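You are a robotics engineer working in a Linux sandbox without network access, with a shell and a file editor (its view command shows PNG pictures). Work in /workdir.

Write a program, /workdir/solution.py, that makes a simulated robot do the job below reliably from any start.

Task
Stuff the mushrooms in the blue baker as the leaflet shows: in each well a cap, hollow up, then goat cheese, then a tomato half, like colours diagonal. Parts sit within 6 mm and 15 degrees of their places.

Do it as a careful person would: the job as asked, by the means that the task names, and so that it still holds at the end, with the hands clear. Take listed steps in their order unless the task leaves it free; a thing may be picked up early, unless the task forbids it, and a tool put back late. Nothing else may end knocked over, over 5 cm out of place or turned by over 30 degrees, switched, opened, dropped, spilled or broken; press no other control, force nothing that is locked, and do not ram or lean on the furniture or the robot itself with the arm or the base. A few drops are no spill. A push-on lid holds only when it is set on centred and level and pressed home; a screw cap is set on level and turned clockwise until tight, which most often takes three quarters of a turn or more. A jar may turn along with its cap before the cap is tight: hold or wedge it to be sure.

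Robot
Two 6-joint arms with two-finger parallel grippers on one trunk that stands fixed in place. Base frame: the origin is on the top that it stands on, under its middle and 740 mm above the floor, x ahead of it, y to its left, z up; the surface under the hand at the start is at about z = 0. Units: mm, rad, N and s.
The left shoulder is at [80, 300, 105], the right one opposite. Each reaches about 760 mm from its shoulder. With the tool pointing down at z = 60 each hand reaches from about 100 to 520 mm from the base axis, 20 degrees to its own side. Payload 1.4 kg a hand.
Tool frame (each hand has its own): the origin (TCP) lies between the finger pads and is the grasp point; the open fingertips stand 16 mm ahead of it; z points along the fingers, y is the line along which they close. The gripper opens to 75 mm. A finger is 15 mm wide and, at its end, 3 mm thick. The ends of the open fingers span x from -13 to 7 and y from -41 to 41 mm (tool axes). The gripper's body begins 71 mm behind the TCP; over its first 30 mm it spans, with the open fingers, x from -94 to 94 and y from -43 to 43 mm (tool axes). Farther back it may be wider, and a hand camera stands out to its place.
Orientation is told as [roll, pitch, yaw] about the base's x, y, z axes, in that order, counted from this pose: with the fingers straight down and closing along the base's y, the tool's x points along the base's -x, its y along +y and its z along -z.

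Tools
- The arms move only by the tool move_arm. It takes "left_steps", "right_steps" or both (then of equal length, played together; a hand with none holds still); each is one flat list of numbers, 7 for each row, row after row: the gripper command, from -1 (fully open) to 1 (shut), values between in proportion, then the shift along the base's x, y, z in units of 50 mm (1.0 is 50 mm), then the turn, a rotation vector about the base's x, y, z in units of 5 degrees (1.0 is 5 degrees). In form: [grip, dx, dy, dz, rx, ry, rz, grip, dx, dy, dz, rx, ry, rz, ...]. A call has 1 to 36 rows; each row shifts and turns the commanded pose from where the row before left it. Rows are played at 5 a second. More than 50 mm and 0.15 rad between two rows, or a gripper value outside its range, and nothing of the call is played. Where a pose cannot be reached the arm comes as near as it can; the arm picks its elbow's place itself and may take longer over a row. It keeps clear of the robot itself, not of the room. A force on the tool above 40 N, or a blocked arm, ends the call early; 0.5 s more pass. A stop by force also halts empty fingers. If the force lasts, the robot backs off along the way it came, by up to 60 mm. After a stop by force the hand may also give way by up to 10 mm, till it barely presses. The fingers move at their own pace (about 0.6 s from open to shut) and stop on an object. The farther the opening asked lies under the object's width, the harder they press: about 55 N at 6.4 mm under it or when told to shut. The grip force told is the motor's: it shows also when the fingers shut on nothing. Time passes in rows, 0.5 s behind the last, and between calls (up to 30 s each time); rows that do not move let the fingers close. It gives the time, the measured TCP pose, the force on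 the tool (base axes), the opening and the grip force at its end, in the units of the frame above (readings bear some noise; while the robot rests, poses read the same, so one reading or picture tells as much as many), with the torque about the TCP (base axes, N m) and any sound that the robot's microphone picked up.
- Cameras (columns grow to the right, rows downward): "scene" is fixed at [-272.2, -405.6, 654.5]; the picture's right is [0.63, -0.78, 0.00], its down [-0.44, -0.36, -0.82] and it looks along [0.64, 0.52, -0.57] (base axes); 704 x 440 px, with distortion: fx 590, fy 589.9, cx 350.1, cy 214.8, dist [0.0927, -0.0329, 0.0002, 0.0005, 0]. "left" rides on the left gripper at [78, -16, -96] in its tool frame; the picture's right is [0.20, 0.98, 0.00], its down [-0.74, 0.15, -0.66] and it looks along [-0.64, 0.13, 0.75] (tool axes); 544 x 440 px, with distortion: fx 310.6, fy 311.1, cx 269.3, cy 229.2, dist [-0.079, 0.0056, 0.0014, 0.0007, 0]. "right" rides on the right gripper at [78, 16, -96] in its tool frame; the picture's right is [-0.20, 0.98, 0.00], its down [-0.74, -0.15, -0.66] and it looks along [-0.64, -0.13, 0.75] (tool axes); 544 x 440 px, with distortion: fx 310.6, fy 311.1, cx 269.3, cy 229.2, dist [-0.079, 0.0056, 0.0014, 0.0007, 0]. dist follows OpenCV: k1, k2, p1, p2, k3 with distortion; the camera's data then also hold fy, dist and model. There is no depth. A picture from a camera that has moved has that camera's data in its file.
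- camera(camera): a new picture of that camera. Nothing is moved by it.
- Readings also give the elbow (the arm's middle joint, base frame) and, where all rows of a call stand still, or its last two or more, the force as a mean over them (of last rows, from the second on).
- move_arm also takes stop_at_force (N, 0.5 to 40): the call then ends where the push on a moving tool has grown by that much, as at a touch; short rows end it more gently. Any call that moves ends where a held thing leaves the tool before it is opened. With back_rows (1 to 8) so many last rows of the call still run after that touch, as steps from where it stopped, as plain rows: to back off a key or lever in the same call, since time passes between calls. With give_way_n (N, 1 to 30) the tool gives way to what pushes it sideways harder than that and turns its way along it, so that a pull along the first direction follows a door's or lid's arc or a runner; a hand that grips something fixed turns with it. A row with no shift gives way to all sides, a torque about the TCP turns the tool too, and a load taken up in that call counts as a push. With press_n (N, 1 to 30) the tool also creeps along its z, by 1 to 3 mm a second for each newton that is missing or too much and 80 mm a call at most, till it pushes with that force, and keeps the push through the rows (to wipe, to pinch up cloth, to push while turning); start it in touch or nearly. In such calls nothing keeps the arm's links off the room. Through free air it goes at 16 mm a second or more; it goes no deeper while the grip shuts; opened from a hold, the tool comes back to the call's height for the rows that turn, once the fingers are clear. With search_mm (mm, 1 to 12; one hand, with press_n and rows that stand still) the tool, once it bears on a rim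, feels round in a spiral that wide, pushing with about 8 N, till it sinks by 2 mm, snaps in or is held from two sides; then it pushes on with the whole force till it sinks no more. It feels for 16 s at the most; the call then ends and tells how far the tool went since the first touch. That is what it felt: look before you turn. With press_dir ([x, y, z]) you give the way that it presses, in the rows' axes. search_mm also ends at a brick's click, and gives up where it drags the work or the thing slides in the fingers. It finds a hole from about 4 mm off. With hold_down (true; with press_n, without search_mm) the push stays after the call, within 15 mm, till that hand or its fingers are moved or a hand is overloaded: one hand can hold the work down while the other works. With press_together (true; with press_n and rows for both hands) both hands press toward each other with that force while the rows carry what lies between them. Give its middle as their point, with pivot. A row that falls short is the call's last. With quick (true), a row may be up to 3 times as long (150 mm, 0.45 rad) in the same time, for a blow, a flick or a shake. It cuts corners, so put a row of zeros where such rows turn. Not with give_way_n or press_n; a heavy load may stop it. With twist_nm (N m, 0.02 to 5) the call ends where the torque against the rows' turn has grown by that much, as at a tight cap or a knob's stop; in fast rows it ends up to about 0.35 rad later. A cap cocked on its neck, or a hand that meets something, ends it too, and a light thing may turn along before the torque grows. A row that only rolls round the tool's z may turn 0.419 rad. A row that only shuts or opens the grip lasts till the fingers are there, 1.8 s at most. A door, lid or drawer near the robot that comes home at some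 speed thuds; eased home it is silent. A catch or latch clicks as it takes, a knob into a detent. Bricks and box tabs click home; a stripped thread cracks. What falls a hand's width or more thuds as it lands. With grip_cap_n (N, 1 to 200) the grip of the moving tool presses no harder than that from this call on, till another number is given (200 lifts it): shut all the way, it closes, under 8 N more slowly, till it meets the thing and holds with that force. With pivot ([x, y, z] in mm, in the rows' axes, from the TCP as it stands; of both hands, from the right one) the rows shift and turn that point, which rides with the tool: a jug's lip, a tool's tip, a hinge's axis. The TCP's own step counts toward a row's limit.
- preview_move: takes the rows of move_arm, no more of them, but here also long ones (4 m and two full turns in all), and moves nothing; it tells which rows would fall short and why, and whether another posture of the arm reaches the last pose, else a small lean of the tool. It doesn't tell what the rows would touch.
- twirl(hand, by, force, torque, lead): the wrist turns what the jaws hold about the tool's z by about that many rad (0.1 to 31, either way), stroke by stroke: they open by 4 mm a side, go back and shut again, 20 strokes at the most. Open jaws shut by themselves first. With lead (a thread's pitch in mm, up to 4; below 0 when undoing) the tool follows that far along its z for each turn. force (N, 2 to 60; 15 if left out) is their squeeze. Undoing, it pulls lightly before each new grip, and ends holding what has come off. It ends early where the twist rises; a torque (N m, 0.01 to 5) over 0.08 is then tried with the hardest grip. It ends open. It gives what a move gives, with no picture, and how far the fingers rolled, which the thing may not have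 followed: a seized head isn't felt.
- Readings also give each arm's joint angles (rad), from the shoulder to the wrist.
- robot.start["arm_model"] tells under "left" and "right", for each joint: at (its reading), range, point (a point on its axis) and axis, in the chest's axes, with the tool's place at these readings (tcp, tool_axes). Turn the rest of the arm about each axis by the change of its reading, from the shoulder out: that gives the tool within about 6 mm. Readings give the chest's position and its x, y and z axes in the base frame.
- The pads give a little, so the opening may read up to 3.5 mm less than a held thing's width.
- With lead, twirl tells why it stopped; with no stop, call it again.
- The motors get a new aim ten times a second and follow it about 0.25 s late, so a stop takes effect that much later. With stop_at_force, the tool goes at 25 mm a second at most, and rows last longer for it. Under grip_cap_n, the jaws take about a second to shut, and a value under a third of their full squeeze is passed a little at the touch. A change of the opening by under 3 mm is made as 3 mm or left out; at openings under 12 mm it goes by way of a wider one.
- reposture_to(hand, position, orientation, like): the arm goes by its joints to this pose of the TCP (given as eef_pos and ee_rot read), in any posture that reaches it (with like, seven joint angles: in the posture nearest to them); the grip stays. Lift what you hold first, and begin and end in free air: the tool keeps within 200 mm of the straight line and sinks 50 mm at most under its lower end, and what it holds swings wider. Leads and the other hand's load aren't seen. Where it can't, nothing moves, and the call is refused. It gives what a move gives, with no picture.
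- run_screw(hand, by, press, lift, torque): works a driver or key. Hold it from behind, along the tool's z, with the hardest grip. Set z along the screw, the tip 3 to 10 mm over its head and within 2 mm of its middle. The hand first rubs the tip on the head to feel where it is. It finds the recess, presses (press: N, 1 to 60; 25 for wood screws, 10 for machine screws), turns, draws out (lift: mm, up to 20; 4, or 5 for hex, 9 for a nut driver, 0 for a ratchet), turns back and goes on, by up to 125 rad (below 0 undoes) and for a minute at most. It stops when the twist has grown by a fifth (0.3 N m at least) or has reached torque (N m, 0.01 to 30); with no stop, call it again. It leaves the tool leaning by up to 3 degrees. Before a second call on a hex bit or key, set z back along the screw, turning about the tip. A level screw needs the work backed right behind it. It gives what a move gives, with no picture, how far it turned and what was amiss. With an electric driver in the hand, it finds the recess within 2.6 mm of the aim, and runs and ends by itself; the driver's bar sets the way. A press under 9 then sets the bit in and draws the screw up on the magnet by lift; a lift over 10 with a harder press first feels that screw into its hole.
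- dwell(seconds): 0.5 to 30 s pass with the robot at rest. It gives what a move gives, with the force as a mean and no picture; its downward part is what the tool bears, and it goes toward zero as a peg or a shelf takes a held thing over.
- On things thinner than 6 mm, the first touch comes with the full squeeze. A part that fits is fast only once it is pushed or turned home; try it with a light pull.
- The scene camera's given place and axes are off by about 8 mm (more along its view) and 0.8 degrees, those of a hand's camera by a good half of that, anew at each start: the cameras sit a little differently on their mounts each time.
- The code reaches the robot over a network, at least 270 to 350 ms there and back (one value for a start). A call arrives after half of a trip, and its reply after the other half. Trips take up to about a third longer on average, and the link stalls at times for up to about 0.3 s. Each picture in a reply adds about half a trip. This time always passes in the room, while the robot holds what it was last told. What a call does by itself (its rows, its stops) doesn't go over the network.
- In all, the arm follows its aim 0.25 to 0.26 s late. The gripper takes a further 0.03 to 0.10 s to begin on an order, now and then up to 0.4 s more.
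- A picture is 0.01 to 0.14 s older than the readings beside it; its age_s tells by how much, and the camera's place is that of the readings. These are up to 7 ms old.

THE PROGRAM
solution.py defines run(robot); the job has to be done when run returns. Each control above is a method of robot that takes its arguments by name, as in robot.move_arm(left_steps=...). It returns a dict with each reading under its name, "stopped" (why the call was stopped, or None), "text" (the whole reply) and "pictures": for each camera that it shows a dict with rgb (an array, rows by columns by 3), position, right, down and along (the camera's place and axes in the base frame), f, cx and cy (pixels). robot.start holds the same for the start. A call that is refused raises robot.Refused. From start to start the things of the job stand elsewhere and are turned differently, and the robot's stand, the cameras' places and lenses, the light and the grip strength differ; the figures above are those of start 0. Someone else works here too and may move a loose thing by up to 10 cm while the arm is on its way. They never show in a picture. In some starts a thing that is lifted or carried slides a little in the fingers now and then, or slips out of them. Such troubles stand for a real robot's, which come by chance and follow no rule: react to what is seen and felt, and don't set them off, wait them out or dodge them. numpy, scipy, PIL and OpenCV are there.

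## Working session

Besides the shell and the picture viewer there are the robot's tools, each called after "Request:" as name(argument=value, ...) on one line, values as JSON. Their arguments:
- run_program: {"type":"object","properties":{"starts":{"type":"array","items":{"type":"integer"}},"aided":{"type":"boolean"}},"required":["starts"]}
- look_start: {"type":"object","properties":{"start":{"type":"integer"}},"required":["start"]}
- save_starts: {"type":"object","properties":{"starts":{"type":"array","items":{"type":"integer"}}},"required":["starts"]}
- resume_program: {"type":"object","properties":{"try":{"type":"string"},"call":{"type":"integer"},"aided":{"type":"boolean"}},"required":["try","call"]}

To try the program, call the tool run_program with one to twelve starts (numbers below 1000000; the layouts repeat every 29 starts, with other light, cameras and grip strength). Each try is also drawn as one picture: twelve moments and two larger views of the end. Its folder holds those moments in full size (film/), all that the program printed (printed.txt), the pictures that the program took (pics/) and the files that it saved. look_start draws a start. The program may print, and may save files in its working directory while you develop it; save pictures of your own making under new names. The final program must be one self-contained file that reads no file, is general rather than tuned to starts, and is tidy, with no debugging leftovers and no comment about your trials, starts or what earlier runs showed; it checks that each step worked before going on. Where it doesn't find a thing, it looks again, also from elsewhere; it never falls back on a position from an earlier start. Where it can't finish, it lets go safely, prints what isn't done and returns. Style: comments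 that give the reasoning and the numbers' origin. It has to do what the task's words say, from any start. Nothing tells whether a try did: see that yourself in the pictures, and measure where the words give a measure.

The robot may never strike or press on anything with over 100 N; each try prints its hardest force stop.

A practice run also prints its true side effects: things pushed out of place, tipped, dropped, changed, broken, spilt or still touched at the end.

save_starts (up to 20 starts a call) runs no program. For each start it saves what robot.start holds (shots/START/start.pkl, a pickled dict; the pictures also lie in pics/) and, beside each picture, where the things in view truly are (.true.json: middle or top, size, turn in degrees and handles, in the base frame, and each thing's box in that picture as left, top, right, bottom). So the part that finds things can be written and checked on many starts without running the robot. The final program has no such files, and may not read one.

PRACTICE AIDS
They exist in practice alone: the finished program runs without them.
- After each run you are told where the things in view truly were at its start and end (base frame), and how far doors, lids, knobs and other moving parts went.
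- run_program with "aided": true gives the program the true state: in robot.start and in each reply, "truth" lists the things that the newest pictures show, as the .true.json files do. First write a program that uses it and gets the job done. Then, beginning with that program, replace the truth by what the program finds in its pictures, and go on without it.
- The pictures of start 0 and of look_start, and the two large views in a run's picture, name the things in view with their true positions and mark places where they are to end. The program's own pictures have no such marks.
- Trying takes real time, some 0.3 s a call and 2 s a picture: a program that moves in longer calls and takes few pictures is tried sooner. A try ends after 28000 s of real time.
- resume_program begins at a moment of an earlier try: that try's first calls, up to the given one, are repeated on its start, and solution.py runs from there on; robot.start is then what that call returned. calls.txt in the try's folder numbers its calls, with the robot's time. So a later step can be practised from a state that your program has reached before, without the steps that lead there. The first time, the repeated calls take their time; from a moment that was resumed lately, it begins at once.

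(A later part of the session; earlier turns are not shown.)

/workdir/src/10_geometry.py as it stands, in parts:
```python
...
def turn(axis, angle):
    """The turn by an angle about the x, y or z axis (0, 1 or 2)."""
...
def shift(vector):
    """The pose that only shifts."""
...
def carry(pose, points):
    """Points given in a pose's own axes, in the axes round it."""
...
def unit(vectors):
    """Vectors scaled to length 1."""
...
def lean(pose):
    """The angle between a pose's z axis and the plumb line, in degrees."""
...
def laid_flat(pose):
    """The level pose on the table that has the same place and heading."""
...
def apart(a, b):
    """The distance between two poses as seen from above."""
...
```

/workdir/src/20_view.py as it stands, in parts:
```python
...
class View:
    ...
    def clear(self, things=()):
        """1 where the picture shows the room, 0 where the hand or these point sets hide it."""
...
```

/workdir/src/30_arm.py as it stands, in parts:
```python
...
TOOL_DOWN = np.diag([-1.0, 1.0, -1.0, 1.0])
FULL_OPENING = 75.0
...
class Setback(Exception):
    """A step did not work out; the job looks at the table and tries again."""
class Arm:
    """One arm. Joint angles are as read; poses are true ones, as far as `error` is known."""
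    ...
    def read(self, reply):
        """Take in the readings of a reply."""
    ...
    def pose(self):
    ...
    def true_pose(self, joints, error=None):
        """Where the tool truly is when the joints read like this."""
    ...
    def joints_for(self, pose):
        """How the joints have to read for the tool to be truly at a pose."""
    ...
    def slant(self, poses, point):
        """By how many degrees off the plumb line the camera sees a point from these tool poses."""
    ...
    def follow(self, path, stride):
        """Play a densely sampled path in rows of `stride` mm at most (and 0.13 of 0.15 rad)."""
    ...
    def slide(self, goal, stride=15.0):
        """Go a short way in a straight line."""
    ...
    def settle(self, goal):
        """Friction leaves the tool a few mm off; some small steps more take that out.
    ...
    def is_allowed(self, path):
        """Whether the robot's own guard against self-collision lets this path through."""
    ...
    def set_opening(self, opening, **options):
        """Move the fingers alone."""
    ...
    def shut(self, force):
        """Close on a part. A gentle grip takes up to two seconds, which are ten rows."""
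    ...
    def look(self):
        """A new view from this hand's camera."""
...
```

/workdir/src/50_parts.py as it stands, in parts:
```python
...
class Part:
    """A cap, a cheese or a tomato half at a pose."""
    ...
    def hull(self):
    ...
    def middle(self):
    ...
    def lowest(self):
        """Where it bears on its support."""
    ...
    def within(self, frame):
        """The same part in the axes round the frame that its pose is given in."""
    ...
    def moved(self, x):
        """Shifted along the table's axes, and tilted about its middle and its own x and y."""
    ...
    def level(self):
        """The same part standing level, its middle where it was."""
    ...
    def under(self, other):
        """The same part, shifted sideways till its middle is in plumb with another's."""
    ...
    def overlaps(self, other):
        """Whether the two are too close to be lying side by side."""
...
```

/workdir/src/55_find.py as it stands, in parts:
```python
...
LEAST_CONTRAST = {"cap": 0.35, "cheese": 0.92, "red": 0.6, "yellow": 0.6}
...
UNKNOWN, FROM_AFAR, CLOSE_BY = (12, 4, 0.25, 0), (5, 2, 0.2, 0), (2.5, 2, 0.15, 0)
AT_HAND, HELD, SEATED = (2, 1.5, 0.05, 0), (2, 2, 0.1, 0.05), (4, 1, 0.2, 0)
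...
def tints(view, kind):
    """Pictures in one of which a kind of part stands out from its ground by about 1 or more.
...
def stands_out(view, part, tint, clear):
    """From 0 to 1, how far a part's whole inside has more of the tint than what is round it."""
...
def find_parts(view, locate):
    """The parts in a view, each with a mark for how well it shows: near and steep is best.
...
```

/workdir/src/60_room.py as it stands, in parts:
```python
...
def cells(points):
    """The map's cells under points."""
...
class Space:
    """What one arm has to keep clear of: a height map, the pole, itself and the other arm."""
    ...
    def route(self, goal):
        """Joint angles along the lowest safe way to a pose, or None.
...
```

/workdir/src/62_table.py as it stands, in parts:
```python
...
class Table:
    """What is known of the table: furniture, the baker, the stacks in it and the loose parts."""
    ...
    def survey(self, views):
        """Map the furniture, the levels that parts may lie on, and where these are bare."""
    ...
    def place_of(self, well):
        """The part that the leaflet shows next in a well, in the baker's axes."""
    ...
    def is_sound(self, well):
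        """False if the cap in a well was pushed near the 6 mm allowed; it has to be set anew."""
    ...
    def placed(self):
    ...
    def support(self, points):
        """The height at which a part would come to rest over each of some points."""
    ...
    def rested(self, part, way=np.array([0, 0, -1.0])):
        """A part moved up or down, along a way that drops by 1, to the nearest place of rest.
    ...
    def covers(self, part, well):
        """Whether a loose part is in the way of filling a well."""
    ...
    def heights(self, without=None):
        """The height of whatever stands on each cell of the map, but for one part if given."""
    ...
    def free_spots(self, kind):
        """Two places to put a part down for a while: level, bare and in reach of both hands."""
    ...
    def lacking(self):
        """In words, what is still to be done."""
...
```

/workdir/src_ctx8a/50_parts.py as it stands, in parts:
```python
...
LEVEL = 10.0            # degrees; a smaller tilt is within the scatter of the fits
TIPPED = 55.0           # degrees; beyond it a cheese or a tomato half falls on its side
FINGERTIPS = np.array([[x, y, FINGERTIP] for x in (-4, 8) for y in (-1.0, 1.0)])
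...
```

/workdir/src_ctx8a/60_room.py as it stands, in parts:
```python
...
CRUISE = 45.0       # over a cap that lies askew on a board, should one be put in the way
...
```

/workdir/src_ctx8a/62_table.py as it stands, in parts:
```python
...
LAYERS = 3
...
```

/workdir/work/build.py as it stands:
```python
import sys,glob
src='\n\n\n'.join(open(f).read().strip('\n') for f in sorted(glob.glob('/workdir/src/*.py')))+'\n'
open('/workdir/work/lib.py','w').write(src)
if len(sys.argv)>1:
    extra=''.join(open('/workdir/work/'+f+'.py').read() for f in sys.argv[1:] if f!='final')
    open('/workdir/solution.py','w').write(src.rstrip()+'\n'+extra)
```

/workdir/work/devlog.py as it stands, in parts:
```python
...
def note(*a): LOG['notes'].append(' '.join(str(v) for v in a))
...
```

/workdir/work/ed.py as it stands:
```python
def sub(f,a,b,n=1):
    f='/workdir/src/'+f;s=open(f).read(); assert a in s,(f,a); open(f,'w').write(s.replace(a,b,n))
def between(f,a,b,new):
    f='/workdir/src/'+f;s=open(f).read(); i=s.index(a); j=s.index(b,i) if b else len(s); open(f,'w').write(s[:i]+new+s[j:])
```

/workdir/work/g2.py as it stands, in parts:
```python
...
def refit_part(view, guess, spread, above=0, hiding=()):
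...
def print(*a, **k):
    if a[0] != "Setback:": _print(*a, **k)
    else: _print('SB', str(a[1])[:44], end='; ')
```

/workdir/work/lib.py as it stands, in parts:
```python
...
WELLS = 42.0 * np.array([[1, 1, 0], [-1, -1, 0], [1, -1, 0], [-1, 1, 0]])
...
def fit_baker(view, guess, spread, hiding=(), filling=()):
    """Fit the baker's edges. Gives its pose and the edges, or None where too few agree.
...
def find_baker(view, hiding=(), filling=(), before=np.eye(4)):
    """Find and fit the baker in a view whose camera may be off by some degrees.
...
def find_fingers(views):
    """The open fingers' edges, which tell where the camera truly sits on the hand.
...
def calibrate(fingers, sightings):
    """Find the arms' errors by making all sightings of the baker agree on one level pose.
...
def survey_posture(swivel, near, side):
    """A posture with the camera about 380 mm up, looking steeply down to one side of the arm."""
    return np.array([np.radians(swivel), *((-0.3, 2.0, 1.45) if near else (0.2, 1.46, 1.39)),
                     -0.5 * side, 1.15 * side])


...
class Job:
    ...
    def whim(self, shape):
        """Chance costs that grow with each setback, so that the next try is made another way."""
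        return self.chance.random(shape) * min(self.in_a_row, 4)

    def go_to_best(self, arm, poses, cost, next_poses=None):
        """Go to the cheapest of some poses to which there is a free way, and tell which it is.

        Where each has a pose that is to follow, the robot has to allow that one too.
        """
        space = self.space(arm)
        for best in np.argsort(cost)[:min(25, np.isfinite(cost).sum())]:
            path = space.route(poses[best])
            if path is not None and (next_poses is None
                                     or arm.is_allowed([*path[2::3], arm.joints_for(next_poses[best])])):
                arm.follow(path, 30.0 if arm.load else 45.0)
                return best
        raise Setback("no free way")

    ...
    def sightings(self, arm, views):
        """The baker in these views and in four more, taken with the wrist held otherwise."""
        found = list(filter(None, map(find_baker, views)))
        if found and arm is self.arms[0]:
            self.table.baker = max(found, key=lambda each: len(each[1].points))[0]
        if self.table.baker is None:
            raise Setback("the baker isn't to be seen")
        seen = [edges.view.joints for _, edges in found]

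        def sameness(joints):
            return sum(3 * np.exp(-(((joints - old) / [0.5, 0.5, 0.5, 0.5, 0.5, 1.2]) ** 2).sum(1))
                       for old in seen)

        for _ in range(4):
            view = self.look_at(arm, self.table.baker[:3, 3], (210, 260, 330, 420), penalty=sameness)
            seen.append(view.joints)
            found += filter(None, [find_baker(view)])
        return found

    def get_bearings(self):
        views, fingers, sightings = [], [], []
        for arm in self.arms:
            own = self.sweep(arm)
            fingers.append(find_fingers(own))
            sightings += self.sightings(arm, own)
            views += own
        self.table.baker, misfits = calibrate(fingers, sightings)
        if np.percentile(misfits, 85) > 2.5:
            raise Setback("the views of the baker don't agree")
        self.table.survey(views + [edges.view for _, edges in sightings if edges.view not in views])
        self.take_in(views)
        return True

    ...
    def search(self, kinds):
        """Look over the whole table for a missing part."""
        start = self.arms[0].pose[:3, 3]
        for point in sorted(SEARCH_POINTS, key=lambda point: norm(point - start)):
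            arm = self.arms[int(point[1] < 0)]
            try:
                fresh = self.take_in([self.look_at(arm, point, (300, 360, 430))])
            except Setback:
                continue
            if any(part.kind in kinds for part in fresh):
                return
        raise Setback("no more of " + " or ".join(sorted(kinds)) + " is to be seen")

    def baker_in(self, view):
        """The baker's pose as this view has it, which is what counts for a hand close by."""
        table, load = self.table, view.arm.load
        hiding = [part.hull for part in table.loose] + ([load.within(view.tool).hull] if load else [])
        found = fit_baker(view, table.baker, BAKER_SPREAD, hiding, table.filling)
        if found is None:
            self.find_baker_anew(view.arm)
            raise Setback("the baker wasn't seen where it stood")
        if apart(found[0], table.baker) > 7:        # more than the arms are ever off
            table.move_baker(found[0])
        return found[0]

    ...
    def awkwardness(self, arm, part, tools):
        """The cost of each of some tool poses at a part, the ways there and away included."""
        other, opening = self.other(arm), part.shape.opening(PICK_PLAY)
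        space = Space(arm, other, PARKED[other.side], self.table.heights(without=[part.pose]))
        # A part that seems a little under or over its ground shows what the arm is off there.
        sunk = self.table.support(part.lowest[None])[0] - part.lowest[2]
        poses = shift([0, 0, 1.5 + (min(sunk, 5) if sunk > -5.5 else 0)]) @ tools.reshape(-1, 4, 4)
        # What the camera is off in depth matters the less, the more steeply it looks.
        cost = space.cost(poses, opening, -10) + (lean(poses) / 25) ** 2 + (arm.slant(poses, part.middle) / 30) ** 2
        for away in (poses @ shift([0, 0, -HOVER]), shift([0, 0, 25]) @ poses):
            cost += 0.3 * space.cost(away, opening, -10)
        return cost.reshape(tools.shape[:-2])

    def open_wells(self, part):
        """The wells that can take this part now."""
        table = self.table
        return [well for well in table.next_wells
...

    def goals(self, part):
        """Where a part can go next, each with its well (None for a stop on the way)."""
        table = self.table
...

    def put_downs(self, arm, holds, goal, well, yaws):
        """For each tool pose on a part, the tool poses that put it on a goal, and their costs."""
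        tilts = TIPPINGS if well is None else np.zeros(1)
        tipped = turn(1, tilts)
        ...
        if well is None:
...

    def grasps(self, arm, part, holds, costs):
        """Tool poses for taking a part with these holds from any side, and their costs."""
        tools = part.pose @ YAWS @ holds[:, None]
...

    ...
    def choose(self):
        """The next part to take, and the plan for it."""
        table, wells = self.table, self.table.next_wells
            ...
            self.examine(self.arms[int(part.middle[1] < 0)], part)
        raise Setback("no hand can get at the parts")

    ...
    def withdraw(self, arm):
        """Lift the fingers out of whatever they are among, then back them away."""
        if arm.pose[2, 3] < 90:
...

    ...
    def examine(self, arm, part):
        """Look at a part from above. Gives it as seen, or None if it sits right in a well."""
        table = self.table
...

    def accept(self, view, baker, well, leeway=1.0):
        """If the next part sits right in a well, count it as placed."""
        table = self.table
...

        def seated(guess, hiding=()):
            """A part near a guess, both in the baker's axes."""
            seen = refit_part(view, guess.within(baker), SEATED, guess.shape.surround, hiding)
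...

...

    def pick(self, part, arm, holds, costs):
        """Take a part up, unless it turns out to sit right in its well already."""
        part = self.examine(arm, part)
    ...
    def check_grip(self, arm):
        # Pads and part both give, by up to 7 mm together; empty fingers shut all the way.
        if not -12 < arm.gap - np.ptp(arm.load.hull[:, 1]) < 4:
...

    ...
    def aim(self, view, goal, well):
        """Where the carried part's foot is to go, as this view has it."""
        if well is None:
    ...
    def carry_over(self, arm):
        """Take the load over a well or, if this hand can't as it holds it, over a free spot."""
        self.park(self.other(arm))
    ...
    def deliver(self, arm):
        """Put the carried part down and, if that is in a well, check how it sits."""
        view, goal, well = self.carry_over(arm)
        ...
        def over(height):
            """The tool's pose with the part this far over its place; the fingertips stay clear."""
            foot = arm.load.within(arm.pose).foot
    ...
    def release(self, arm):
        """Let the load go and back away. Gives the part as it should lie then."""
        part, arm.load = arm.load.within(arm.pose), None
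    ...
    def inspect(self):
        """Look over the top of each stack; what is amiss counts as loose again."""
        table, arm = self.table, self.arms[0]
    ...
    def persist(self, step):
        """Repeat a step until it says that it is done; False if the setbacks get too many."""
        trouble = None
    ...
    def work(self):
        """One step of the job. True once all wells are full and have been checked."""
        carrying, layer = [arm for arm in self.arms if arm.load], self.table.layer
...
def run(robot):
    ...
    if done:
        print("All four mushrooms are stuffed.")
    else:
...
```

```bash
cd /workdir; cat > src/70_job.py <<'EOF'
# ---------------------------------------------------------------- the job

def survey_posture(swivel, near, side):
    """A posture with the camera about 380 mm up, looking steeply down to one side of the arm."""
    return np.array([np.radians(swivel), *((-0.3, 2.0, 1.45) if near else (0.2, 1.46, 1.39)),
                     -0.5 * side, 1.15 * side])


# Together these views cover all of the table that the hands reach.
SURVEY = {"left": [survey_posture(*each) for each in (
              (0, False, -1), (5, True, -1), (-10, True, -1), (-35, True, -1),
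              (-50, False, 1), (-30, False, 1), (-15, False, 1), (10, True, 1))],
          "right": [survey_posture(*each) for each in (
              (-5, True, -1), (10, False, -1), (50, False, -1), (40, False, 1), (15, False, 1))]}
# For a second look: points over the same area, close enough for their views to overlap.
SEARCH_POINTS = np.array([[x, y, 10.0] for x in (110, 280, 450) for y in range(-260, 650, 150)])
# Drawn in and turned outward, an arm is out of the other's way.
PARKED = {"left": np.array([0.3, -0.15, 1.85, 1.35, 0, 0]),
          "right": np.array([-0.3, -0.15, 1.85, 1.35, 0, 0])}

YAWS = turn(2, np.radians(np.arange(0, 360, 7.5)))
ATTITUDES = np.array([yaw @ turn(1, pitch) @ turn(0, roll) @ TOOL_DOWN for yaw in YAWS[::2]
                      for pitch in np.radians([-30, -15, 0, 15, 30])
                      for roll in np.radians([-25, 0, 25])])        # of a hand that only looks
# How the tool may lean on a part (pitch and roll). With a roll the pads meet it off square,
# which friction still holds; that is kept for parts that are hemmed in.
SQUARE_HOLDS = np.radians([(pitch, 0) for pitch in np.arange(-60, 61, 7.5)])
ALL_HOLDS = np.radians([(pitch, roll) for pitch in range(-72, 73, 4)
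                        for roll in range(-20, 21, 10)])
# A part on its side is taken round its waist (pitch and spin) or, if hemmed in, by its ends.
SIDE_HOLDS = np.radians([(way * pitch, 90 * (pitch == 90)) for way in (-1, 1)
                         for pitch in range(42, 91, 6)])
# How a part may lean as it is let go on the way. Short of TIPPED it drops level, which
# rights it; one held by its ends stays on its side, but then lies in the open.
TIPPINGS = np.radians([0, -13, 13, -26, 26, -37, 37, -46, 46, -90, 90])

HOVER = 50.0        # the hand looks at a part from this far back along its fingers
# The mm between each pad and a part. Under a grip limit the jaws close in steps of 3 mm, and
# the one that meets the part is made in full: from 14.2 mm too wide it presses 0.8 mm in.
PICK_PLAY, RELEASE_PLAY = 7.1, 4.0
DETOUR = 8.0        # putting a part down on the way costs a little more than the least margin
# The task allows 6 mm and 15 degrees; the rest is left for what the pictures are off.
ALLOWED_MISS, ALLOWED_LEAN = 4.2, 10.0
BAKER_SPREAD = [4, 4, 3, 0.02, 0.02, 0.02]      # how far a view may have it off, in mm and rad
MOST_SETBACKS, MOST_IN_A_ROW = 60, 14           # five for each part; then it is given up


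class Job:
    """The steps of the job. Each checks its result and raises a Setback if that is amiss."""

    def __init__(self, robot):
        self.robot, self.arms = robot, [Arm(robot, "left"), Arm(robot, "right")]
        self.table = Table()
        self.setbacks = 0
        self.in_a_row = self.detours = 0    # tries, and stops on the way, since the last success
        self.unchecked = False              # whether the baker is due to be looked over
        self.chance = np.random.default_rng(0)

    # ---- getting about

    def other(self, arm):
        return self.arms[arm is self.arms[0]]

    def nearer_arm(self, point):
        return self.arms[int(point[1] < 0)]

    def space(self, arm):
        other = self.other(arm)
        return Space(arm, other, other.joints, self.table.heights())

    def whim(self, count):
        """Chance costs that grow with each setback, so that the next try is made another way."""
        return self.chance.random(count) * min(self.in_a_row, 4)

    def go_to_best(self, arm, poses, cost, next_poses=None):
        """Go to the cheapest of some poses to which there is a free way, and tell which it is.

        Where each has a pose that is to follow, the robot has to allow that one too.
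        """
        space = self.space(arm)
        for best in np.argsort(cost)[:min(25, np.isfinite(cost).sum())]:
            path = space.route(poses[best])
            if path is None:
                continue
            if next_poses is None or arm.is_allowed([*path[2::3], arm.joints_for(next_poses[best])]):
                arm.follow(path, 30.0 if arm.load else 45.0)        # a row may be 50 mm at most
                return best
        raise Setback("there is no free way")

    def take_posture(self, arm, joints):
        self.go_to_best(arm, [arm.true_pose(joints)], [0])

    def park(self, arm):
        if abs(arm.joints - PARKED[arm.side]).max() > 0.1:
            self.take_posture(arm, PARKED[arm.side])

    def look_at(self, arm, target, distances, slant=0, penalty=lambda joints: 0):
        """Take the camera to where it has a point in plain sight, some degrees off the plumb."""
        self.park(self.other(arm))
        if arm.load is None:
            arm.opening = FULL_OPENING
        mount = arm.mount()
        aim = unit(mount[:3, :3] @ [0, -0.33, 1])       # the picture's free part, over the fingers
        poses = np.concatenate([shift(target) @ ATTITUDES @ shift(-mount[:3, 3] - aim * distance)
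                                for distance in distances])
        joints = arm.joints_for(poses)
        off = np.degrees(np.arccos(-(poses[:, :3, :3] @ aim)[:, 2])) - slant
        cost = self.space(arm).cost(poses, arm.width, arm.load, floor=CRUISE + 15)
        cost += (off / (25 - slant / 2)) ** 2 + 0.3 * abs(joints - arm.joints).max(1)
        cost += penalty(joints) + self.whim(len(poses))
        if arm.load is not None:        # it stays level, so that it lands so if it slips
            cost += (lean(poses @ arm.load.pose) / 12) ** 2
        self.go_to_best(arm, poses, cost)
        return arm.look()

    # ---- getting to know the table

    def sweep(self, arm):
        """The survey views of one arm; after a setback they are taken from a little elsewhere."""
        self.park(self.other(arm))
        views = []
        for joints in SURVEY[arm.side]:
            self.take_posture(arm, joints + [self.whim(1)[0] * -0.05 * arm.sign, 0, 0, 0, 0, 0])
            views.append(arm.look())
        return views

    def sightings(self, arm, views):
        """The baker in these views and in four more, taken with the wrist held otherwise."""
        found = list(filter(None, map(find_baker, views)))
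        if found and arm is self.arms[0]:
            self.table.baker = max(found, key=lambda each: len(each[1].points))[0]
        if self.table.baker is None:
            raise Setback("the baker isn't to be seen")
        seen = [edges.view.joints for _, edges in found]

        def sameness(joints):
            """A posture within about half a rad of an earlier one tells little that is new."""
            width = [0.5, 0.5, 0.5, 0.5, 0.5, 1.2]
            return sum(3 * np.exp(-(((joints - old) / width) ** 2).sum(1)) for old in seen)

        for _ in range(4):
            view = self.look_at(arm, self.table.baker[:3, 3], (210, 260, 330, 420), 0, sameness)
            seen.append(view.joints)
            found += filter(None, [find_baker(view)])
        return found

    def get_bearings(self):
        """Find the baker, the arms' errors, the lie of the table and the parts on it."""
        views, fingers, sightings = [], [], []
        for arm in self.arms:
            own = self.sweep(arm)
            fingers.append(find_fingers(own))
            sightings += self.sightings(arm, own)
            views += own
        self.table.baker, misfits = calibrate(fingers, sightings)
        # The joints' play makes about a pixel; much more means that the baker was moved.
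        if np.percentile(misfits, 85) > 2.5:
            raise Setback("the views of the baker don't agree")
        self.table.survey(views + [edges.view for _, edges in sightings if edges.view not in views])
        self.take_in(views)
        return True

    def take_in(self, views):
        """Note the loose parts that these views show, and give them."""
        found = [each for view in views for each in find_parts(view, self.table.as_loose)]
        return self.table.note(part for part, _ in sorted(found, key=lambda each: -each[1]))

    def search(self, kinds):
        """Look over the whole table for a missing part, nearest places first."""
        start = self.arms[0].pose[:3, 3]
        for point in sorted(SEARCH_POINTS, key=lambda point: norm(point - start)):
            try:
                view = self.look_at(self.nearer_arm(point), point, (300, 360, 430))
            except Setback:     # out of reach, or behind the wall
                continue
            if any(part.kind in kinds for part in self.take_in([view])):
                return
        raise Setback("no " + " or ".join(NAMES[kind] for kind in sorted(kinds)) + " is to be seen")

    def baker_in(self, view):
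        """The baker's pose as this view has it, which is what counts for a hand close by."""
        table, load = self.table, view.arm.load
        hiding = [part.hull for part in table.loose + ([load.within(view.tool)] if load else [])]
        found = fit_baker(view, table.baker, BAKER_SPREAD, hiding, table.filling)
        if found is None:
            self.find_baker_anew(view.arm)
            raise Setback("the baker wasn't seen where it stood")
        if apart(found[0], table.baker) > 7:        # more than the arms are ever off
            table.baker = laid_flat(found[0])
        return found[0]

    def find_baker_anew(self, arm):
        """Look from high enough to have the baker in sight if it was moved by 10 cm."""
        table = self.table
        self.withdraw(arm)
        view = self.look_at(arm, table.baker[:3, 3], (330, 400))
        hiding = [arm.load.within(view.tool).hull] if arm.load else []
        found = find_baker(view, hiding, table.filling, table.baker)
        if found is not None:
            table.baker = laid_flat(found[0])
        self.take_in([view])

    # ---- choosing how to take a part and put it down

    def awkwardness(self, arm, part, tools):
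        """The cost of each of some tool poses at a part, the ways there and away included."""
        other, opening = self.other(arm), part.shape.opening(PICK_PLAY)
        space = Space(arm, other, PARKED[other.side], self.table.heights(without=part))
        # A part that seems up to 5 mm under or over its ground shows what the arm is off there.
        sunk = self.table.support(part.lowest[None])[0] - part.lowest[2]
        poses = shift([0, 0, 1.5 + (min(sunk, 5) if sunk > -5.5 else 0)]) @ tools.reshape(-1, 4, 4)
        # What the camera is off in depth matters the less, the more steeply it looks.
        cost = (lean(poses) / 25) ** 2 + (arm.slant(poses, part.middle) / 30) ** 2
        cost += space.cost(poses, opening)
        for away in (poses @ shift([0, 0, -HOVER]), shift([0, 0, 25]) @ poses):
            cost += 0.3 * space.cost(away, opening)
        return cost.reshape(tools.shape[:-2])

    def open_wells(self, part):
        """The wells that can take this part now."""
        table = self.table
        others = [each for each in table.loose if each is not part]
        return [well for well in table.next_wells
                if table.place_of(well).kind == part.kind and table.is_sound(well)
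                and not any(table.covers(each, well) for each in others)]

    def goals(self, part):
        """Where a part can go next, each with its well (None for a stop on the way)."""
        table = self.table
        wells = [(table.place_of(well).within(table.baker), well) for well in self.open_wells(part)]
        return wells + [(spot, None) for spot in table.free_spots(part.kind)]

    def put_downs(self, arm, holds, goal, well, yaws):
        """For each tool pose on a part, the tool poses that put it on a goal, and their costs."""
        tilts = TIPPINGS if well is None else np.zeros(1)
        tipped = turn(1, tilts)
        tipped[:, 2, 3] = -carry(tipped, goal.shape.hull)[..., 2].min(1)
        # The part is round, so the pads may be taken to close along its y or, where
        # they have it by its ends, the tool's x to lie that way.
        across = np.where(abs(holds[:, 2:3, 1]) < 0.7, holds[:, :2, 1], holds[:, :2, 0])
        holds = turn(2, np.arctan2(*across.T)) @ holds
        tools = goal.pose @ yaws @ (tipped @ holds[:, None])[:, :, None]
        cost = self.awkwardness(arm, goal, tools) + (tilts[:, None] / 0.2) ** 2
        if well is None:
            cost += DETOUR * (1 + self.detours)
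        else:       # a flatter view loses sight of the baker behind the stacks
            cost[arm.slant(tools, goal.middle) > 50] = np.inf
        return tools.reshape(len(holds), -1, 4, 4), cost.reshape(len(holds), -1)

    def grasps(self, arm, part, holds, costs):
        """Tool poses for taking a part with these holds from any side, and their costs."""
        tools = part.pose @ YAWS @ holds[:, None]
        cost = self.awkwardness(arm, part, tools) + costs[:, None]
        return tools.reshape(-1, 4, 4), cost.ravel()

    def plan(self, part, angles):
        """The better arm for a part, the holds, and what each costs till it is down; or None."""
        hold = part.shape.hold
        if part.on_its_side:
            hold, angles = part.shape.side_hold, SIDE_HOLDS
        holds = np.array([hold(*each) for each in angles])
        leaning, best = ((angles / [0.5, 0.2]) ** 2).sum(1), (np.inf, None)
        for arm in self.arms:
            taking = self.grasps(arm, part, holds, leaning)[1].reshape(len(holds), -1).min(1)
            if np.isfinite(taking.min()):
                onward = np.min([self.put_downs(arm, holds, *goal, YAWS[::4])[1].min(1)
                                 for goal in self.goals(part)] + [taking + np.inf], 0)
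                cost = (taking + onward).min() + self.whim(1)[0]
                if cost < best[0]:
                    best = (cost, (arm, holds, leaning + onward))
        return best[1]

    def choose(self):
        """The next part to take, and the plan for it."""
        table, wells = self.table, self.table.next_wells
        kinds = {table.place_of(well).kind for well in wells}
        if not any(part.kind in kinds for part in table.loose):
            self.search(kinds)

        def in_the_way(part):
            return any(table.covers(part, well) for well in wells)

        # What is in the way of a well goes first, which makes room there; then the nearest.
        wanted = [part for part in table.loose if part.kind in kinds or in_the_way(part)]
        wanted.sort(key=lambda part: (not in_the_way(part), part.doubts,
                                      apart(part.pose, table.baker)))
        for angles in (SQUARE_HOLDS, ALL_HOLDS):
            for part in wanted:
                plan = self.plan(part, angles)
                if plan is not None:
                    return part, *plan
        # They may not lie quite as it seemed.
        for part in wanted:
            self.examine(self.nearer_arm(part.middle), part)
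        raise Setback("no hand can get at the parts")

    # ---- looking at a part

    def see_again(self, view, part, spread):
        """A loose part as this view has it. One that is missed twice is taken to be gone."""
        table = self.table
        seen = refit_part(view, table.rested(part), spread)
        if seen is None:
            part.doubts += 1
            table.loose = [each for each in table.loose if each.doubts < 2]
            raise Setback(f"the {part} wasn't seen where it lay")
        table.loose = [each for each in table.loose if each is not part]
        return table.note([seen.level() if lean(seen.pose) < LEVEL else seen])[0]

    def examine(self, arm, part):
        """Look at a part from above. Gives it as seen, or None if it sits right in a well."""
        table = self.table
        view = self.look_at(arm, part.middle, (200, 250, 320), slant=22)    # so that a tilt shows
        for well in table.next_wells:
            place = table.place_of(well).within(table.baker)
            if part.kind == place.kind and part.overlaps(place) and not part.on_its_side:
                if self.accept(view, self.baker_in(view), well):
                    return None
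        found = [each for each in self.take_in([view])
                 if each.kind == part.kind and each.overlaps(part)]
        return self.see_again(view, found[0] if found else part, FROM_AFAR)

    def accept(self, view, baker, well, leeway=1.0):
        """If the next part sits right in a well, count it as placed."""
        table = self.table
        place, stack = table.place_of(well), table.stacks[well]

        def seated(guess, hiding=()):
            """A part near a guess, both in the baker's axes."""
            seen = refit_part(view, guess.within(baker), SEATED, guess.shape.surround, hiding)
            # Its edges alone might be those of the layer under it, so its colour has to show too,
            # though half of it may stand against a glare on the baker.
            tint, least = tints(view, guess.kind), min(0.8 * LEAST_CONTRAST[guess.kind], 0.5)
            if seen is not None and stands_out(view, seen, tint, view.clear(hiding)) > least:
                return seen.within(inv(baker))
            return None

        part = seated(place)
        if part is None or lean(part.pose) > ALLOWED_LEAN * leeway:
            return False
        if stack:       # the cap still shows all round, and may have been nudged
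            cap = seated(stack[0], [each.within(baker).hull for each in stack[1:] + [part]])
            stack[0] = stack[0].under(cap or stack[0])
        part = place.under(part)
        miss = max(apart(part.pose, each.pose) for each in [place] + stack[-1:])
        if miss > ALLOWED_MISS * leeway or not table.is_sound(well):
            return False
        table.loose = [each for each in table.loose
                       if not (each.kind == part.kind and each.overlaps(part.within(baker)))]
        stack.append(part)
        return True

    # ---- taking a part and putting it down

    def withdraw(self, arm):
        """Lift the fingers out of whatever they are among, then back them away."""
        if arm.pose[2, 3] < 90:     # a full stack, and the fingertips' reach past the TCP
            arm.slide(shift([0, 0, 15]) @ arm.pose, stride=5.0)
            arm.slide(arm.pose @ shift([0, 0, 15 - HOVER]), stride=10.0)

    def pick(self, part, arm, holds, costs):
        """Take a part up, unless it turns out to sit right in its well already."""
        part = self.examine(arm, part)
        if part is None:
            return
        # The opening comes out exact only with the grip's limit lifted.
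        arm.set_opening(part.shape.opening(PICK_PLAY), grip_cap_n=200)
        # A second choice is made from close by, where the part's tilt shows best.
        for stay in (0.3, 4.0):
            tools, cost = self.grasps(arm, part, holds, costs)
            hovers = tools @ shift([0, 0, -HOVER])
            cost += stay * abs(arm.joints_for(hovers) - arm.joints).max(1)
            cost += self.whim(len(cost)) * (stay < 1)
            grasp = tools[self.go_to_best(arm, hovers, cost, tools)]
            before, part = part, self.see_again(arm.look(), part, CLOSE_BY)
            grasp = shift(part.middle - before.middle) @ grasp
            if lean(inv(before.pose) @ part.pose) < 5:
                break
        # The last look is taken with the part between the open fingers.
        arm.slide(grasp @ shift([0, 0, -12]), stride=10.0)
        arm.slide(grasp @ shift([0, 0, -1.5]), stride=4.0)
        before, part = part, self.see_again(arm.look(), part, AT_HAND)
        grasp = shift(part.middle - before.middle) @ grasp
        if norm(arm.settle(grasp)) > 5:
            raise Setback(f"the fingers don't get round the {part}")
        # So gentle a grip stalls if the fingertips drag on the ground; they are then raised a bit.
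        for _ in range(3):
            arm.shut(part.shape.force)
            if arm.gap < 2 * part.shape.radius + 1.5:
                break
            arm.slide(shift([0, 0, 2]) @ arm.pose, stride=15.0)
        held = part.within(inv(arm.pose))
        arm.load = held.within(shift([0, -held.middle[1], 0]))      # the fingers centre it
        self.table.loose.remove(part)
        self.check_grip(arm)
        self.withdraw(arm)
        self.check_grip(arm)

    def check_grip(self, arm):
        """Pads and part both give, by up to 7 mm together; empty fingers shut all the way."""
        if not -12 < arm.gap - np.ptp(arm.load.hull[:, 1]) < 4:
            raise Setback(f"the {arm.load} isn't in the fingers")

    def look_at_load(self, arm):
        """A view from the carrying hand, which also tells how the part sits in it by now."""
        self.check_grip(arm)
        view = arm.look()
        seen = refit_part(view, arm.load.within(view.tool), HELD)
        if seen is not None:
            arm.load = seen.within(inv(view.tool))
        return view

    def aim(self, view, goal, well):
        """Where the carried part's foot is to go, as this view has it."""
        if well is None:
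            return goal.foot
        place, stack = self.table.place_of(well).foot, self.table.stacks[well]
        if stack:       # it has to be near its proper place, and also sit well on what is under it
            place[:2] = (place[:2] + stack[-1].foot[:2]) / 2
        return carry(self.baker_in(view), place[None])[0]

    def carry_over(self, arm):
        """Take the load over a well or, if this hand can't as it holds it, over a free spot."""
        self.park(self.other(arm))
        for stay in (0.3, 4.0, 4.0):
            goals, hovers, costs = [], [], []
            for goal, well in self.goals(arm.load):
                tools, cost = self.put_downs(arm, inv(arm.load.pose)[None], goal, well, YAWS[::2])
                goals += [(goal, well)] * cost.size
                hovers += list(shift([0, 0, max(25, CRUISE - goal.foot[2])]) @ tools[0])
                costs += list(cost[0])
            if not goals:
                raise Setback(f"there is no room for the {arm.load}")
            change = abs(arm.joints_for(np.array(hovers)) - arm.joints).max(1)
            best = self.go_to_best(arm, hovers, costs + stay * change + self.whim(len(costs)))
            before, view = arm.load, self.look_at_load(arm)
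            if lean(inv(before.pose) @ arm.load.pose) < 6:      # else it has turned in the fingers
                break
        return view, *goals[best]

    def deliver(self, arm):
        """Put the carried part down and, if that is in a well, check how it sits."""
        view, goal, well = self.carry_over(arm)
        place = self.aim(view, goal, well)

        def over(height):
            """The tool's pose with the part this far over its place; the fingertips stay clear."""
            foot = arm.load.within(arm.pose).foot
            tips = carry(arm.pose, FINGERTIPS * [1, arm.gap / 2, 1])[:, 2].min()
            needed = (0 if well is None else goal.shape.surround) + 2.5 - (tips - foot[2])
            return shift(place + [0, 0, height + max(needed, 0)] - foot) @ arm.pose

        # It is centred first above the rim that it sinks into, then just over its seat. The
        # joints' play swallows a part of each small step, so each is checked in a picture.
        high = goal.shape.surround + 6
        arm.slide(over(high + 3), stride=8.0)
        arm.settle(over(high))
        place = self.aim(self.look_at_load(arm), goal, well)
        arm.settle(over(high))
        arm.slide(over(5), stride=8.0)
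        for _ in range(3):
            arm.settle(over(2.5))
            place = self.aim(self.look_at_load(arm), goal, well)
            if well is None or apart(over(0), arm.pose) < 1.2:
                break
        arm.slide(over(0), stride=2.0)
        part = self.release(arm)
        self.in_a_row += 1
        if well is None:
            self.detours += 1
        elif self.examine(arm, part) is None:
            self.in_a_row = self.detours = 0
        else:
            raise Setback(f"the {part} sits askew")

    def release(self, arm):
        """Let the load go and back away. Gives the part as it should lie then."""
        part, arm.load = arm.load.within(arm.pose), None
        if not part.on_its_side:
            part = Part(part.kind, shift(part.foot))
        self.table.let_go += self.table.note([part])
        arm.set_opening(part.shape.opening(RELEASE_PLAY))
        self.withdraw(arm)
        return part

    # ---- the whole job

    def inspect(self):
        """Look over the top of each stack; what is amiss counts as loose again."""
        table, arm = self.table, self.arms[0]
        view = self.look_at(arm, table.baker[:3, 3], (260, 320))
        baker = self.baker_in(view)
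        self.take_in([view])
        for well, stack in enumerate(table.stacks):
            if stack and not any(map(stack[-1].within(baker).overlaps, table.loose)):
                table.loose.append(stack.pop().within(baker))
                # It has passed once, from closer by, so only a clear change counts.
                self.accept(view, baker, well, leeway=1.25)
        self.unchecked = False

    def recover(self, setback):
        """Find out whether the hands still hold what they did, and get them clear."""
        print("Setback:", setback)
        self.setbacks, self.in_a_row, self.unchecked = self.setbacks + 1, self.in_a_row + 1, True
        for arm in self.arms:
            if arm.load is not None:
                arm.read(self.robot.dwell(seconds=1))       # for fingers that lost it to close
                try:
                    self.check_grip(arm)
                except Setback:
                    # It lies somewhere below, and is looked for there.
                    below = arm.load.within(arm.pose).foot
                    below[2] = self.table.heights()[cells(below)]
                    self.table.let_go.append(Part(arm.load.kind, shift(below)))
                    self.table.loose.append(self.table.let_go[-1])
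                    arm.set_opening(arm.load.shape.opening(PICK_PLAY))
                    arm.load = None
            self.withdraw(arm)

    def persist(self, step):
        """Repeat a step until it says that it is done; False if the setbacks get too many."""
        trouble = None
        while self.setbacks < MOST_SETBACKS and self.in_a_row < MOST_IN_A_ROW:
            try:
                if trouble is not None:
                    trouble, setback = None, trouble
                    self.recover(setback)
                if step():
                    return True
            # A picture in which a fit finds nothing to hold on to is a setback like any other.
            except (Setback, self.robot.Refused, ValueError, IndexError, cv2.error) as setback:
                trouble = setback
        return False

    def work(self):
        """One step of the job. True once all wells are full and have been checked."""
        carrying, layer = [arm for arm in self.arms if arm.load], self.table.layer
        if carrying:
            self.deliver(carrying[0])
            self.unchecked |= not all(map(self.table.is_sound, range(len(WELLS))))
        elif self.unchecked:
            self.inspect()
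        elif layer < LAYERS:
            self.pick(*self.choose())
        else:
            return True
        self.unchecked |= self.table.layer > layer
        return False

    def stand_back(self):
        """Empty the hands and draw them in. A part that can go nowhere else is set down below."""
        for arm in self.arms:
            if arm.load is not None and self.setbacks < 3:
                self.deliver(arm)
            if arm.load is not None:
                foot = arm.load.within(arm.pose).foot
                drop = foot[2] - self.table.heights()[cells(foot)] - 2
                arm.slide(shift([0, 0, -drop]) @ arm.pose, stride=5.0)
                self.release(arm)
            arm.opening = FULL_OPENING
            self.park(arm)
        return True


def run(robot):
    job = Job(robot)
    done = job.persist(job.get_bearings) and job.persist(job.work)
    job.setbacks = job.in_a_row = 0
    job.persist(job.stand_back)
    print("All four mushrooms are stuffed." if done else f"Not done: {job.table.lacking()}.")
EOF
awk 'length>100{print FILENAME": "FNR": "length}' src/*.py; cat work/g2.py work/devlog.py work/data.py; cat work/r6.py
```

```text
src/70_job.py: 85: 101
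def _tagged(cls, name):
    f = getattr(cls, name)
    def g(self, *a, **k):
        old = TAG[0]; TAG[0] = name if name not in ('get_bearings',) else 'survey'
        if name in ('pick',): note('PICK', self.robot.n, a[1].side, a[0].kind, a[0].middle, 'lean', round(float(lean(a[0].pose))), 'holds', len(a[2]))
        if name in ('deliver',): note('DELIVER', self.robot.n, a[0].side)
        if name == 'recover': note('RECOVER', self.robot.n, str(a[0])[:200])
        try:
            out = f(self, *a, **k)
            if name == 'accept': note('ACCEPT', self.robot.n, out, 'well', a[2], self.table.stacks[a[2]][-1].pose[:3, 3] - WELLS[a[2]] if out else '')
            if name == 'get_bearings': LOG['baker'] = self.table.baker; LOG['error'] = {a.side: a.error for a in self.arms}; note('LOOSE', [(p.kind, p.middle.round().tolist()) for p in self.table.loose])
            return out
        finally: TAG[0] = old
    setattr(cls, name, g)
for _n in ('get_bearings', 'pick', 'deliver', 'accept', 'examine', 'inspect', 'recover', 'search', 'find_baker_anew'): _tagged(Job, _n)
_refit = refit_part
def refit_part(view, guess, spread, above=0, hiding=()):
    p = _refit(view, guess, spread, above, hiding)
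    LOG['views'][view.index].setdefault('fits', []).append((guess.kind, guess.pose.copy(), None if p is None else p.pose.copy()))
    note('  fit v%d' % view.index, guess.kind, None if p is None else '%s lean %.0f z %.1f' % (p.middle - guess.middle, lean(p.pose), p.foot[2]), 'gap', view.gap)
    return p
_run = run
run = logged(_run)

_print = print
def print(*a, **k):
    if a[0] != "Setback:": _print(*a, **k)
    else: _print('SB', str(a[1])[:44], end='; ')


# ======== development logging
import pickle as _pk, time as _time, traceback as _tb
np.set_printoptions(suppress=True, linewidth=200, precision=1)
LOG = dict(views=[], calls=[], notes=[]); TAG = ['']
def note(*a): LOG['notes'].append(' '.join(str(v) for v in a))
class _Robot:
    def __init__(s, r): s.r = r; s.start = r.start; s.Refused = r.Refused; s.n = 0; s.truth = r.start.get('truth')
    def __getattr__(s, name):
        def call(**k):
            out = getattr(s.r, name)(**k); s.n += 1
            if out.get('truth'): s.truth = out['truth']
            LOG['calls'].append((s.n, name, k, {a: b for a, b in out.items() if a not in ('pictures', 'truth', 'text', 'chest axes', 'chest position')}))
            if out.get('stopped'): note('STOPPED', s.n, name, out['stopped'])
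            if 'short' in out.get('text', '') and name == 'move_arm': note('SHORT', s.n, out['text'][out['text'].find('short') - 40:][:200])
            return out
        return call
def _look(self):
    r = self.robot.camera(camera=self.side); p = r['pictures'][self.side]; self.read_pose = told_pose(p) @ inv(self.told_mount); v = View(self, p); v.truth = r.get('truth'); v.index = len(LOG['views'])
    LOG['views'].append(dict(tag=TAG[0], n=self.robot.n, side=self.side, pic={**p, 'rgb': cv2.imencode('.png', p['rgb'])[1]}, truth=v.truth, gap=self.gap, error=self.error.copy(), load=None if self.load is None else (self.load.kind, self.load.pose.copy())))
    return v
Arm.look = _look
def logged(body):
    def run(robot):
        LOG['start'] = {k: v for k, v in robot.start.items() if k != 'pictures'}
        LOG['start']['pictures'] = {k: {**p, 'rgb': None} for k, p in robot.start['pictures'].items()}
        t = _time.process_time()
        try: body(_Robot(robot))
        except Exception: print(_tb.format_exc()[-1200:])
        print('cpu', round(_time.process_time() - t), 'views', len(LOG['views']))
        _pk.dump(LOG, open('log.pkl', 'wb')); open('notes.txt', 'w').write('\n'.join(LOG['notes']))
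    return run
def kind_of(t):
    n = t['name']
    return 'cap' if n == 'mushroom cap' else 'cheese' if 'cheese' in n else n.split()[0] if 'tomato' in n else None
import sys,pickle,glob,time;sys.path.insert(0,'/workdir/work')
from lib import *
from sheet import sheet
np.set_printoptions(suppress=True,linewidth=220,precision=1)
def kind_of(t):
    n=t['name'];return 'cap' if n=='mushroom cap' else 'cheese' if 'cheese' in n else n.split()[0] if 'tomato' in n else None
class Rb: pass
import functools
@functools.lru_cache(26)
def _images(v):
    rgb=cv2.imdecode(v.png,1);soft=cv2.GaussianBlur(rgb.astype(np.float32),(0,0),.8);return rgb,soft,np.log(soft+8)
class LV(View):
    def __init__(s,a,p):
        View.__init__(s,a,{**p,'rgb':np.zeros((3,3,3),np.uint8)});s.png=p['rgb']
        for k in('rgb','soft','logs'): del s.__dict__[k]
    def __getattr__(s,k):
        if k in('rgb','soft','logs'): return _images(s)[('rgb','soft','logs').index(k)]
        raise AttributeError(k)
def load(d):
    L=pickle.load(open(d+'/log.pkl','rb'));r=Rb();r.start=L['start'];A={s:Arm(r,s) for s in('left','right')};V=[]
    for i,e in enumerate(L['views']):
        a=A[e['side']];a.gap=e['gap'];a.read_pose=told_pose(e['pic'])@inv(a.told_mount);v=LV(a,e['pic']);v.tag=e['tag'];v.truth=e['truth'];v.index=i;v.n=e['n'];v.load=e['load'];V.append(v)
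    for a in A.values():
        a.read(r.start);a.error=[e['error'] for e in L['views'] if e['side']==a.side][-1] if 'error' not in L else L['error'][a.side]
    return L,A,V
def label(im,t,y=18):
    im=np.ascontiguousarray(im);cv2.putText(im,t,(4,y),0,.5,(0,0,0),3);cv2.putText(im,t,(4,y),0,.5,(0,255,0),1);return im
def gauge(L):
    b=[t for t in L['start']['truth'] if 'baker' in t['name']][0];B=L['baker']
    return B@inv(shift([*b['centre'][:2],0])@turn(2,np.radians(b['yaw']+90)*.5+.5*np.arctan2(B[1,0],B[0,0])))
def truths(v,G):
    return [(kind_of(t),carry(G,np.array([t['centre']],float))[0],t) for t in v.truth if kind_of(t)]
def crop(v,p,mm,size=200,gamma=True):
    uv=v.project(p[None])[0];h=mm*310/((p-v.camera[:3,3])@v.camera[:3,2]);k=size/(2*h)
    M=np.array([[k,0,size/2-k*uv[0]],[0,k,size/2-k*uv[1]]]);im=cv2.warpAffine(v.rgb,M,(size,size),flags=cv2.INTER_CUBIC)[:,:,::-1]
    if gamma: im=np.clip(im*(190/max(np.percentile(im[size//4:-size//4,size//4:-size//4],90),30)),0,255).astype(np.uint8)
    return np.ascontiguousarray(im),M
def target(v,G):
    T=truths(v,G);return min(T,key=lambda t:norm(t[1][:2]-v.tool[:2,3]) if v.tag=='hover' else norm(v.project(t[1][None])[0]-[269,126])) if T else None
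def replay(d,n=None):
    """A job with the table as surveyed in a logged run, and the arms as after call n."""
    from fake import F
    L,A,V=load(d);r=F(0);r.start=L['start'];j=Job(r);j.arms=[A['left'],A['right']]
    last=[o for m,name,k,o in L['calls'] if 'left_eef_pos' in o and (n is None or m<=n)][-1];r.r=last
    for a in j.arms: a.robot=r;a.read(last)
    S=[v for v in V if v.tag=='survey'];j.table.baker=L['baker'];j.table.survey(S);j.take_in(S)
    return L,V,j
if __name__=='__main__':
    L,A,V=load(sys.argv[1]);sheet([label(V[i].rgb[:,:,::-1],f'{i} {V[i].tag}') for i in eval(sys.argv[2])],'/workdir/work/s.png',int(sys.argv[3]),float(sys.argv[4]))
from r1 import *
for r in ('027_start87','027_start88','027_start89','027_start90','027_start91'):
  L,V,j=state(r,10000);T=j.table
  fits=[(i,f) for i,e in enumerate(L['views']) for f in e.get('fits',[]) if f[2] is not None]
  i,f=[x for x in fits if lean(x[1][2])>40][-1]
  p=Part(f[0],f[2]);tr=[(t['centre'],t['tilt'],t['yaw']) for t in V[i].truth if kind_of(t)==p.kind and t.get('tilt',0)>20]
  print(r,i,p.kind,p.middle,'axis',p.pose[:3,2].round(2),'foot',p.foot,tr)
  for b in j.arms: b.follow(np.linspace(b.joints,PARKED[b.side],10))
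  T.loose=[q for q in T.loose if norm(q.middle-p.middle)>25]+[p]
  holds=np.array([p.shape.side_hold(*x) for x in SIDE_HOLDS])
  for a in j.arms:
    print(a.side,'grasp',j.grasps(a,p,holds,np.zeros(len(holds)))[1].reshape(len(holds),-1).min(1))
    for g,w in j.goals(p)[-1:]: print('   ',w,g.middle,j.put_downs(a,holds,g,w,YAWS[::4])[1].min(1))
```

```bash
cd /workdir/work; export OMP_NUM_THREADS=1 OPENBLAS_NUM_THREADS=1
cat > e_tmp.py <<'EOF'
from ed import *
sub('70_job.py','''            if next_poses is None or arm.is_allowed([*path[2::3], arm.joints_for(next_poses[best])]):
''','''            if then is None or arm.is_allowed([*path[2::3], arm.joints_for(then[best])]):
''')
sub('70_job.py','def go_to_best(self, arm, poses, cost, next_poses=None):','def go_to_best(self, arm, poses, cost, then=None):')
sub('70_job.py','Where each has a pose that is to follow, the robot has to allow that one too.','Where each has a pose to go to `then`, the robot has to allow that one too.')
EOF
python3 e_tmp.py; python3 build.py; python3 -m pyflakes lib.py 2>&1 | head; grep -n "slide(" ../src/*.py; cat fake.py | head -60; cat r1.py | head -40
```

```text
python3.13: No module named pyflakes
../src/30_arm.py:146:    def slide(self, goal, stride=15.0):
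../src/30_arm.py:167:            self.slide(shift([0, 0, max(-miss[2], 0) - down]) @ goal)
../src/70_job.py:358:            arm.slide(shift([0, 0, 15]) @ arm.pose, stride=5.0)
../src/70_job.py:359:            arm.slide(arm.pose @ shift([0, 0, 15 - HOVER]), stride=10.0)
../src/70_job.py:380:        arm.slide(grasp @ shift([0, 0, -12]), stride=10.0)
../src/70_job.py:381:        arm.slide(grasp @ shift([0, 0, -1.5]), stride=4.0)
../src/70_job.py:391:            arm.slide(shift([0, 0, 2]) @ arm.pose, stride=15.0)
../src/70_job.py:456:        arm.slide(over(high + 3), stride=8.0)
../src/70_job.py:460:        arm.slide(over(5), stride=8.0)
../src/70_job.py:466:        arm.slide(over(0), stride=2.0)
../src/70_job.py:558:                arm.slide(shift([0, 0, -drop]) @ arm.pose, stride=5.0)
"""kinematic dry run on a logged or saved start"""
import sys,pickle,json,time;sys.path.insert(0,'/workdir/work')
import numpy as np
from scipy.spatial.transform import Rotation as Rot
class F:
    class Refused(Exception): pass
    def __init__(s,i):
        s.start=pickle.load(open(f'/workdir/shots/{i}/start.pkl','rb'));s.start['truth']=json.load(open(f'/workdir/shots/{i}/pics/000_scene.true.json'))['things'];s.r=dict(s.start);s.rows=0
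    def move_arm(s,**k):
        r=dict(s.r)
        for side in('left','right'):
            if side+'_steps' in k:
                p=np.array(r[side+'_eef_pos']);R=Rot.from_euler('xyz',r[side+'_ee_rot'])
                for row in np.reshape(k[side+'_steps'],(-1,7)):
                    assert np.linalg.norm(row[1:4])<=1 and np.linalg.norm(row[4:])*np.radians(5)<.15 and abs(row[0])<=1,row
                    p=p+row[1:4]*50;R=Rot.from_rotvec(row[4:]*np.radians(5))*R;s.rows+=1
                r[side+'_eef_pos']=p;r[side+'_ee_rot']=R.as_euler('xyz');r[side+'_finger_gap']=37.5*(1-row[0])
        s.r=r;return r
    def preview_move(s,**k): return {'text':''}
    def camera(s,camera): return s.start
from data import *
import lib
def state(d,n):
    """job with the table as it truly stood at call n"""
    L,V,j=replay('../runs/'+d,n);G=gauge(L);T=j.table
    known=[]
    for v in V:
        if v.n>n or not v.truth: continue
        now=truths(v,G)
        if not now: continue
        vis=lambda c:(lambda uv:20<uv[0]<520 and 20<uv[1]<230)(v.project(c[None])[0])
        known=[(k,c) for k,c in known if not vis(c) and not any(k==k2 and norm(c-c2)<8 for k2,c2,_ in now)]+[(k,c) for k,c,_ in now if not(v.load and norm(c-v.tool[:3,3])<30)]
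    T.loose=[]
    for k,c in sorted(known,key=lambda e:e[1][2]):
        P=Part(k,shift(c-[0,0,SHAPES[k].height/2]));w=[w for w in range(4) if apart(P.pose,T.baker@shift(WELLS[w]))<7]
        if w: T.stacks[w[0]].append(P.within(inv(T.baker)))
        else: T.loose.append(P)
    return L,V,j
if __name__=='__main__':
    L,V,j=state(sys.argv[1],int(sys.argv[2]));T=j.table
    print([len(s) for s in T.stacks],[(p.kind,p.middle.round().tolist()) for p in T.loose])
    for a in j.arms: a.follow(np.linspace(a.joints,PARKED[a.side],10))
    p=min(T.loose,key=lambda p:norm(p.middle[:2]-eval(sys.argv[3])))
    holds=np.array([p.shape.hold(x) for x in PITCHES])
    for a in j.arms:
        print(a.side,'grasp',j.grasps(a,p,0)[1].reshape(len(PITCHES),-1).min(1))
        for g,w in j.goals(p): print('   ',w,g.middle,j.put_downs(a,holds,g,w,YAWS[::2])[1].min(1))
```

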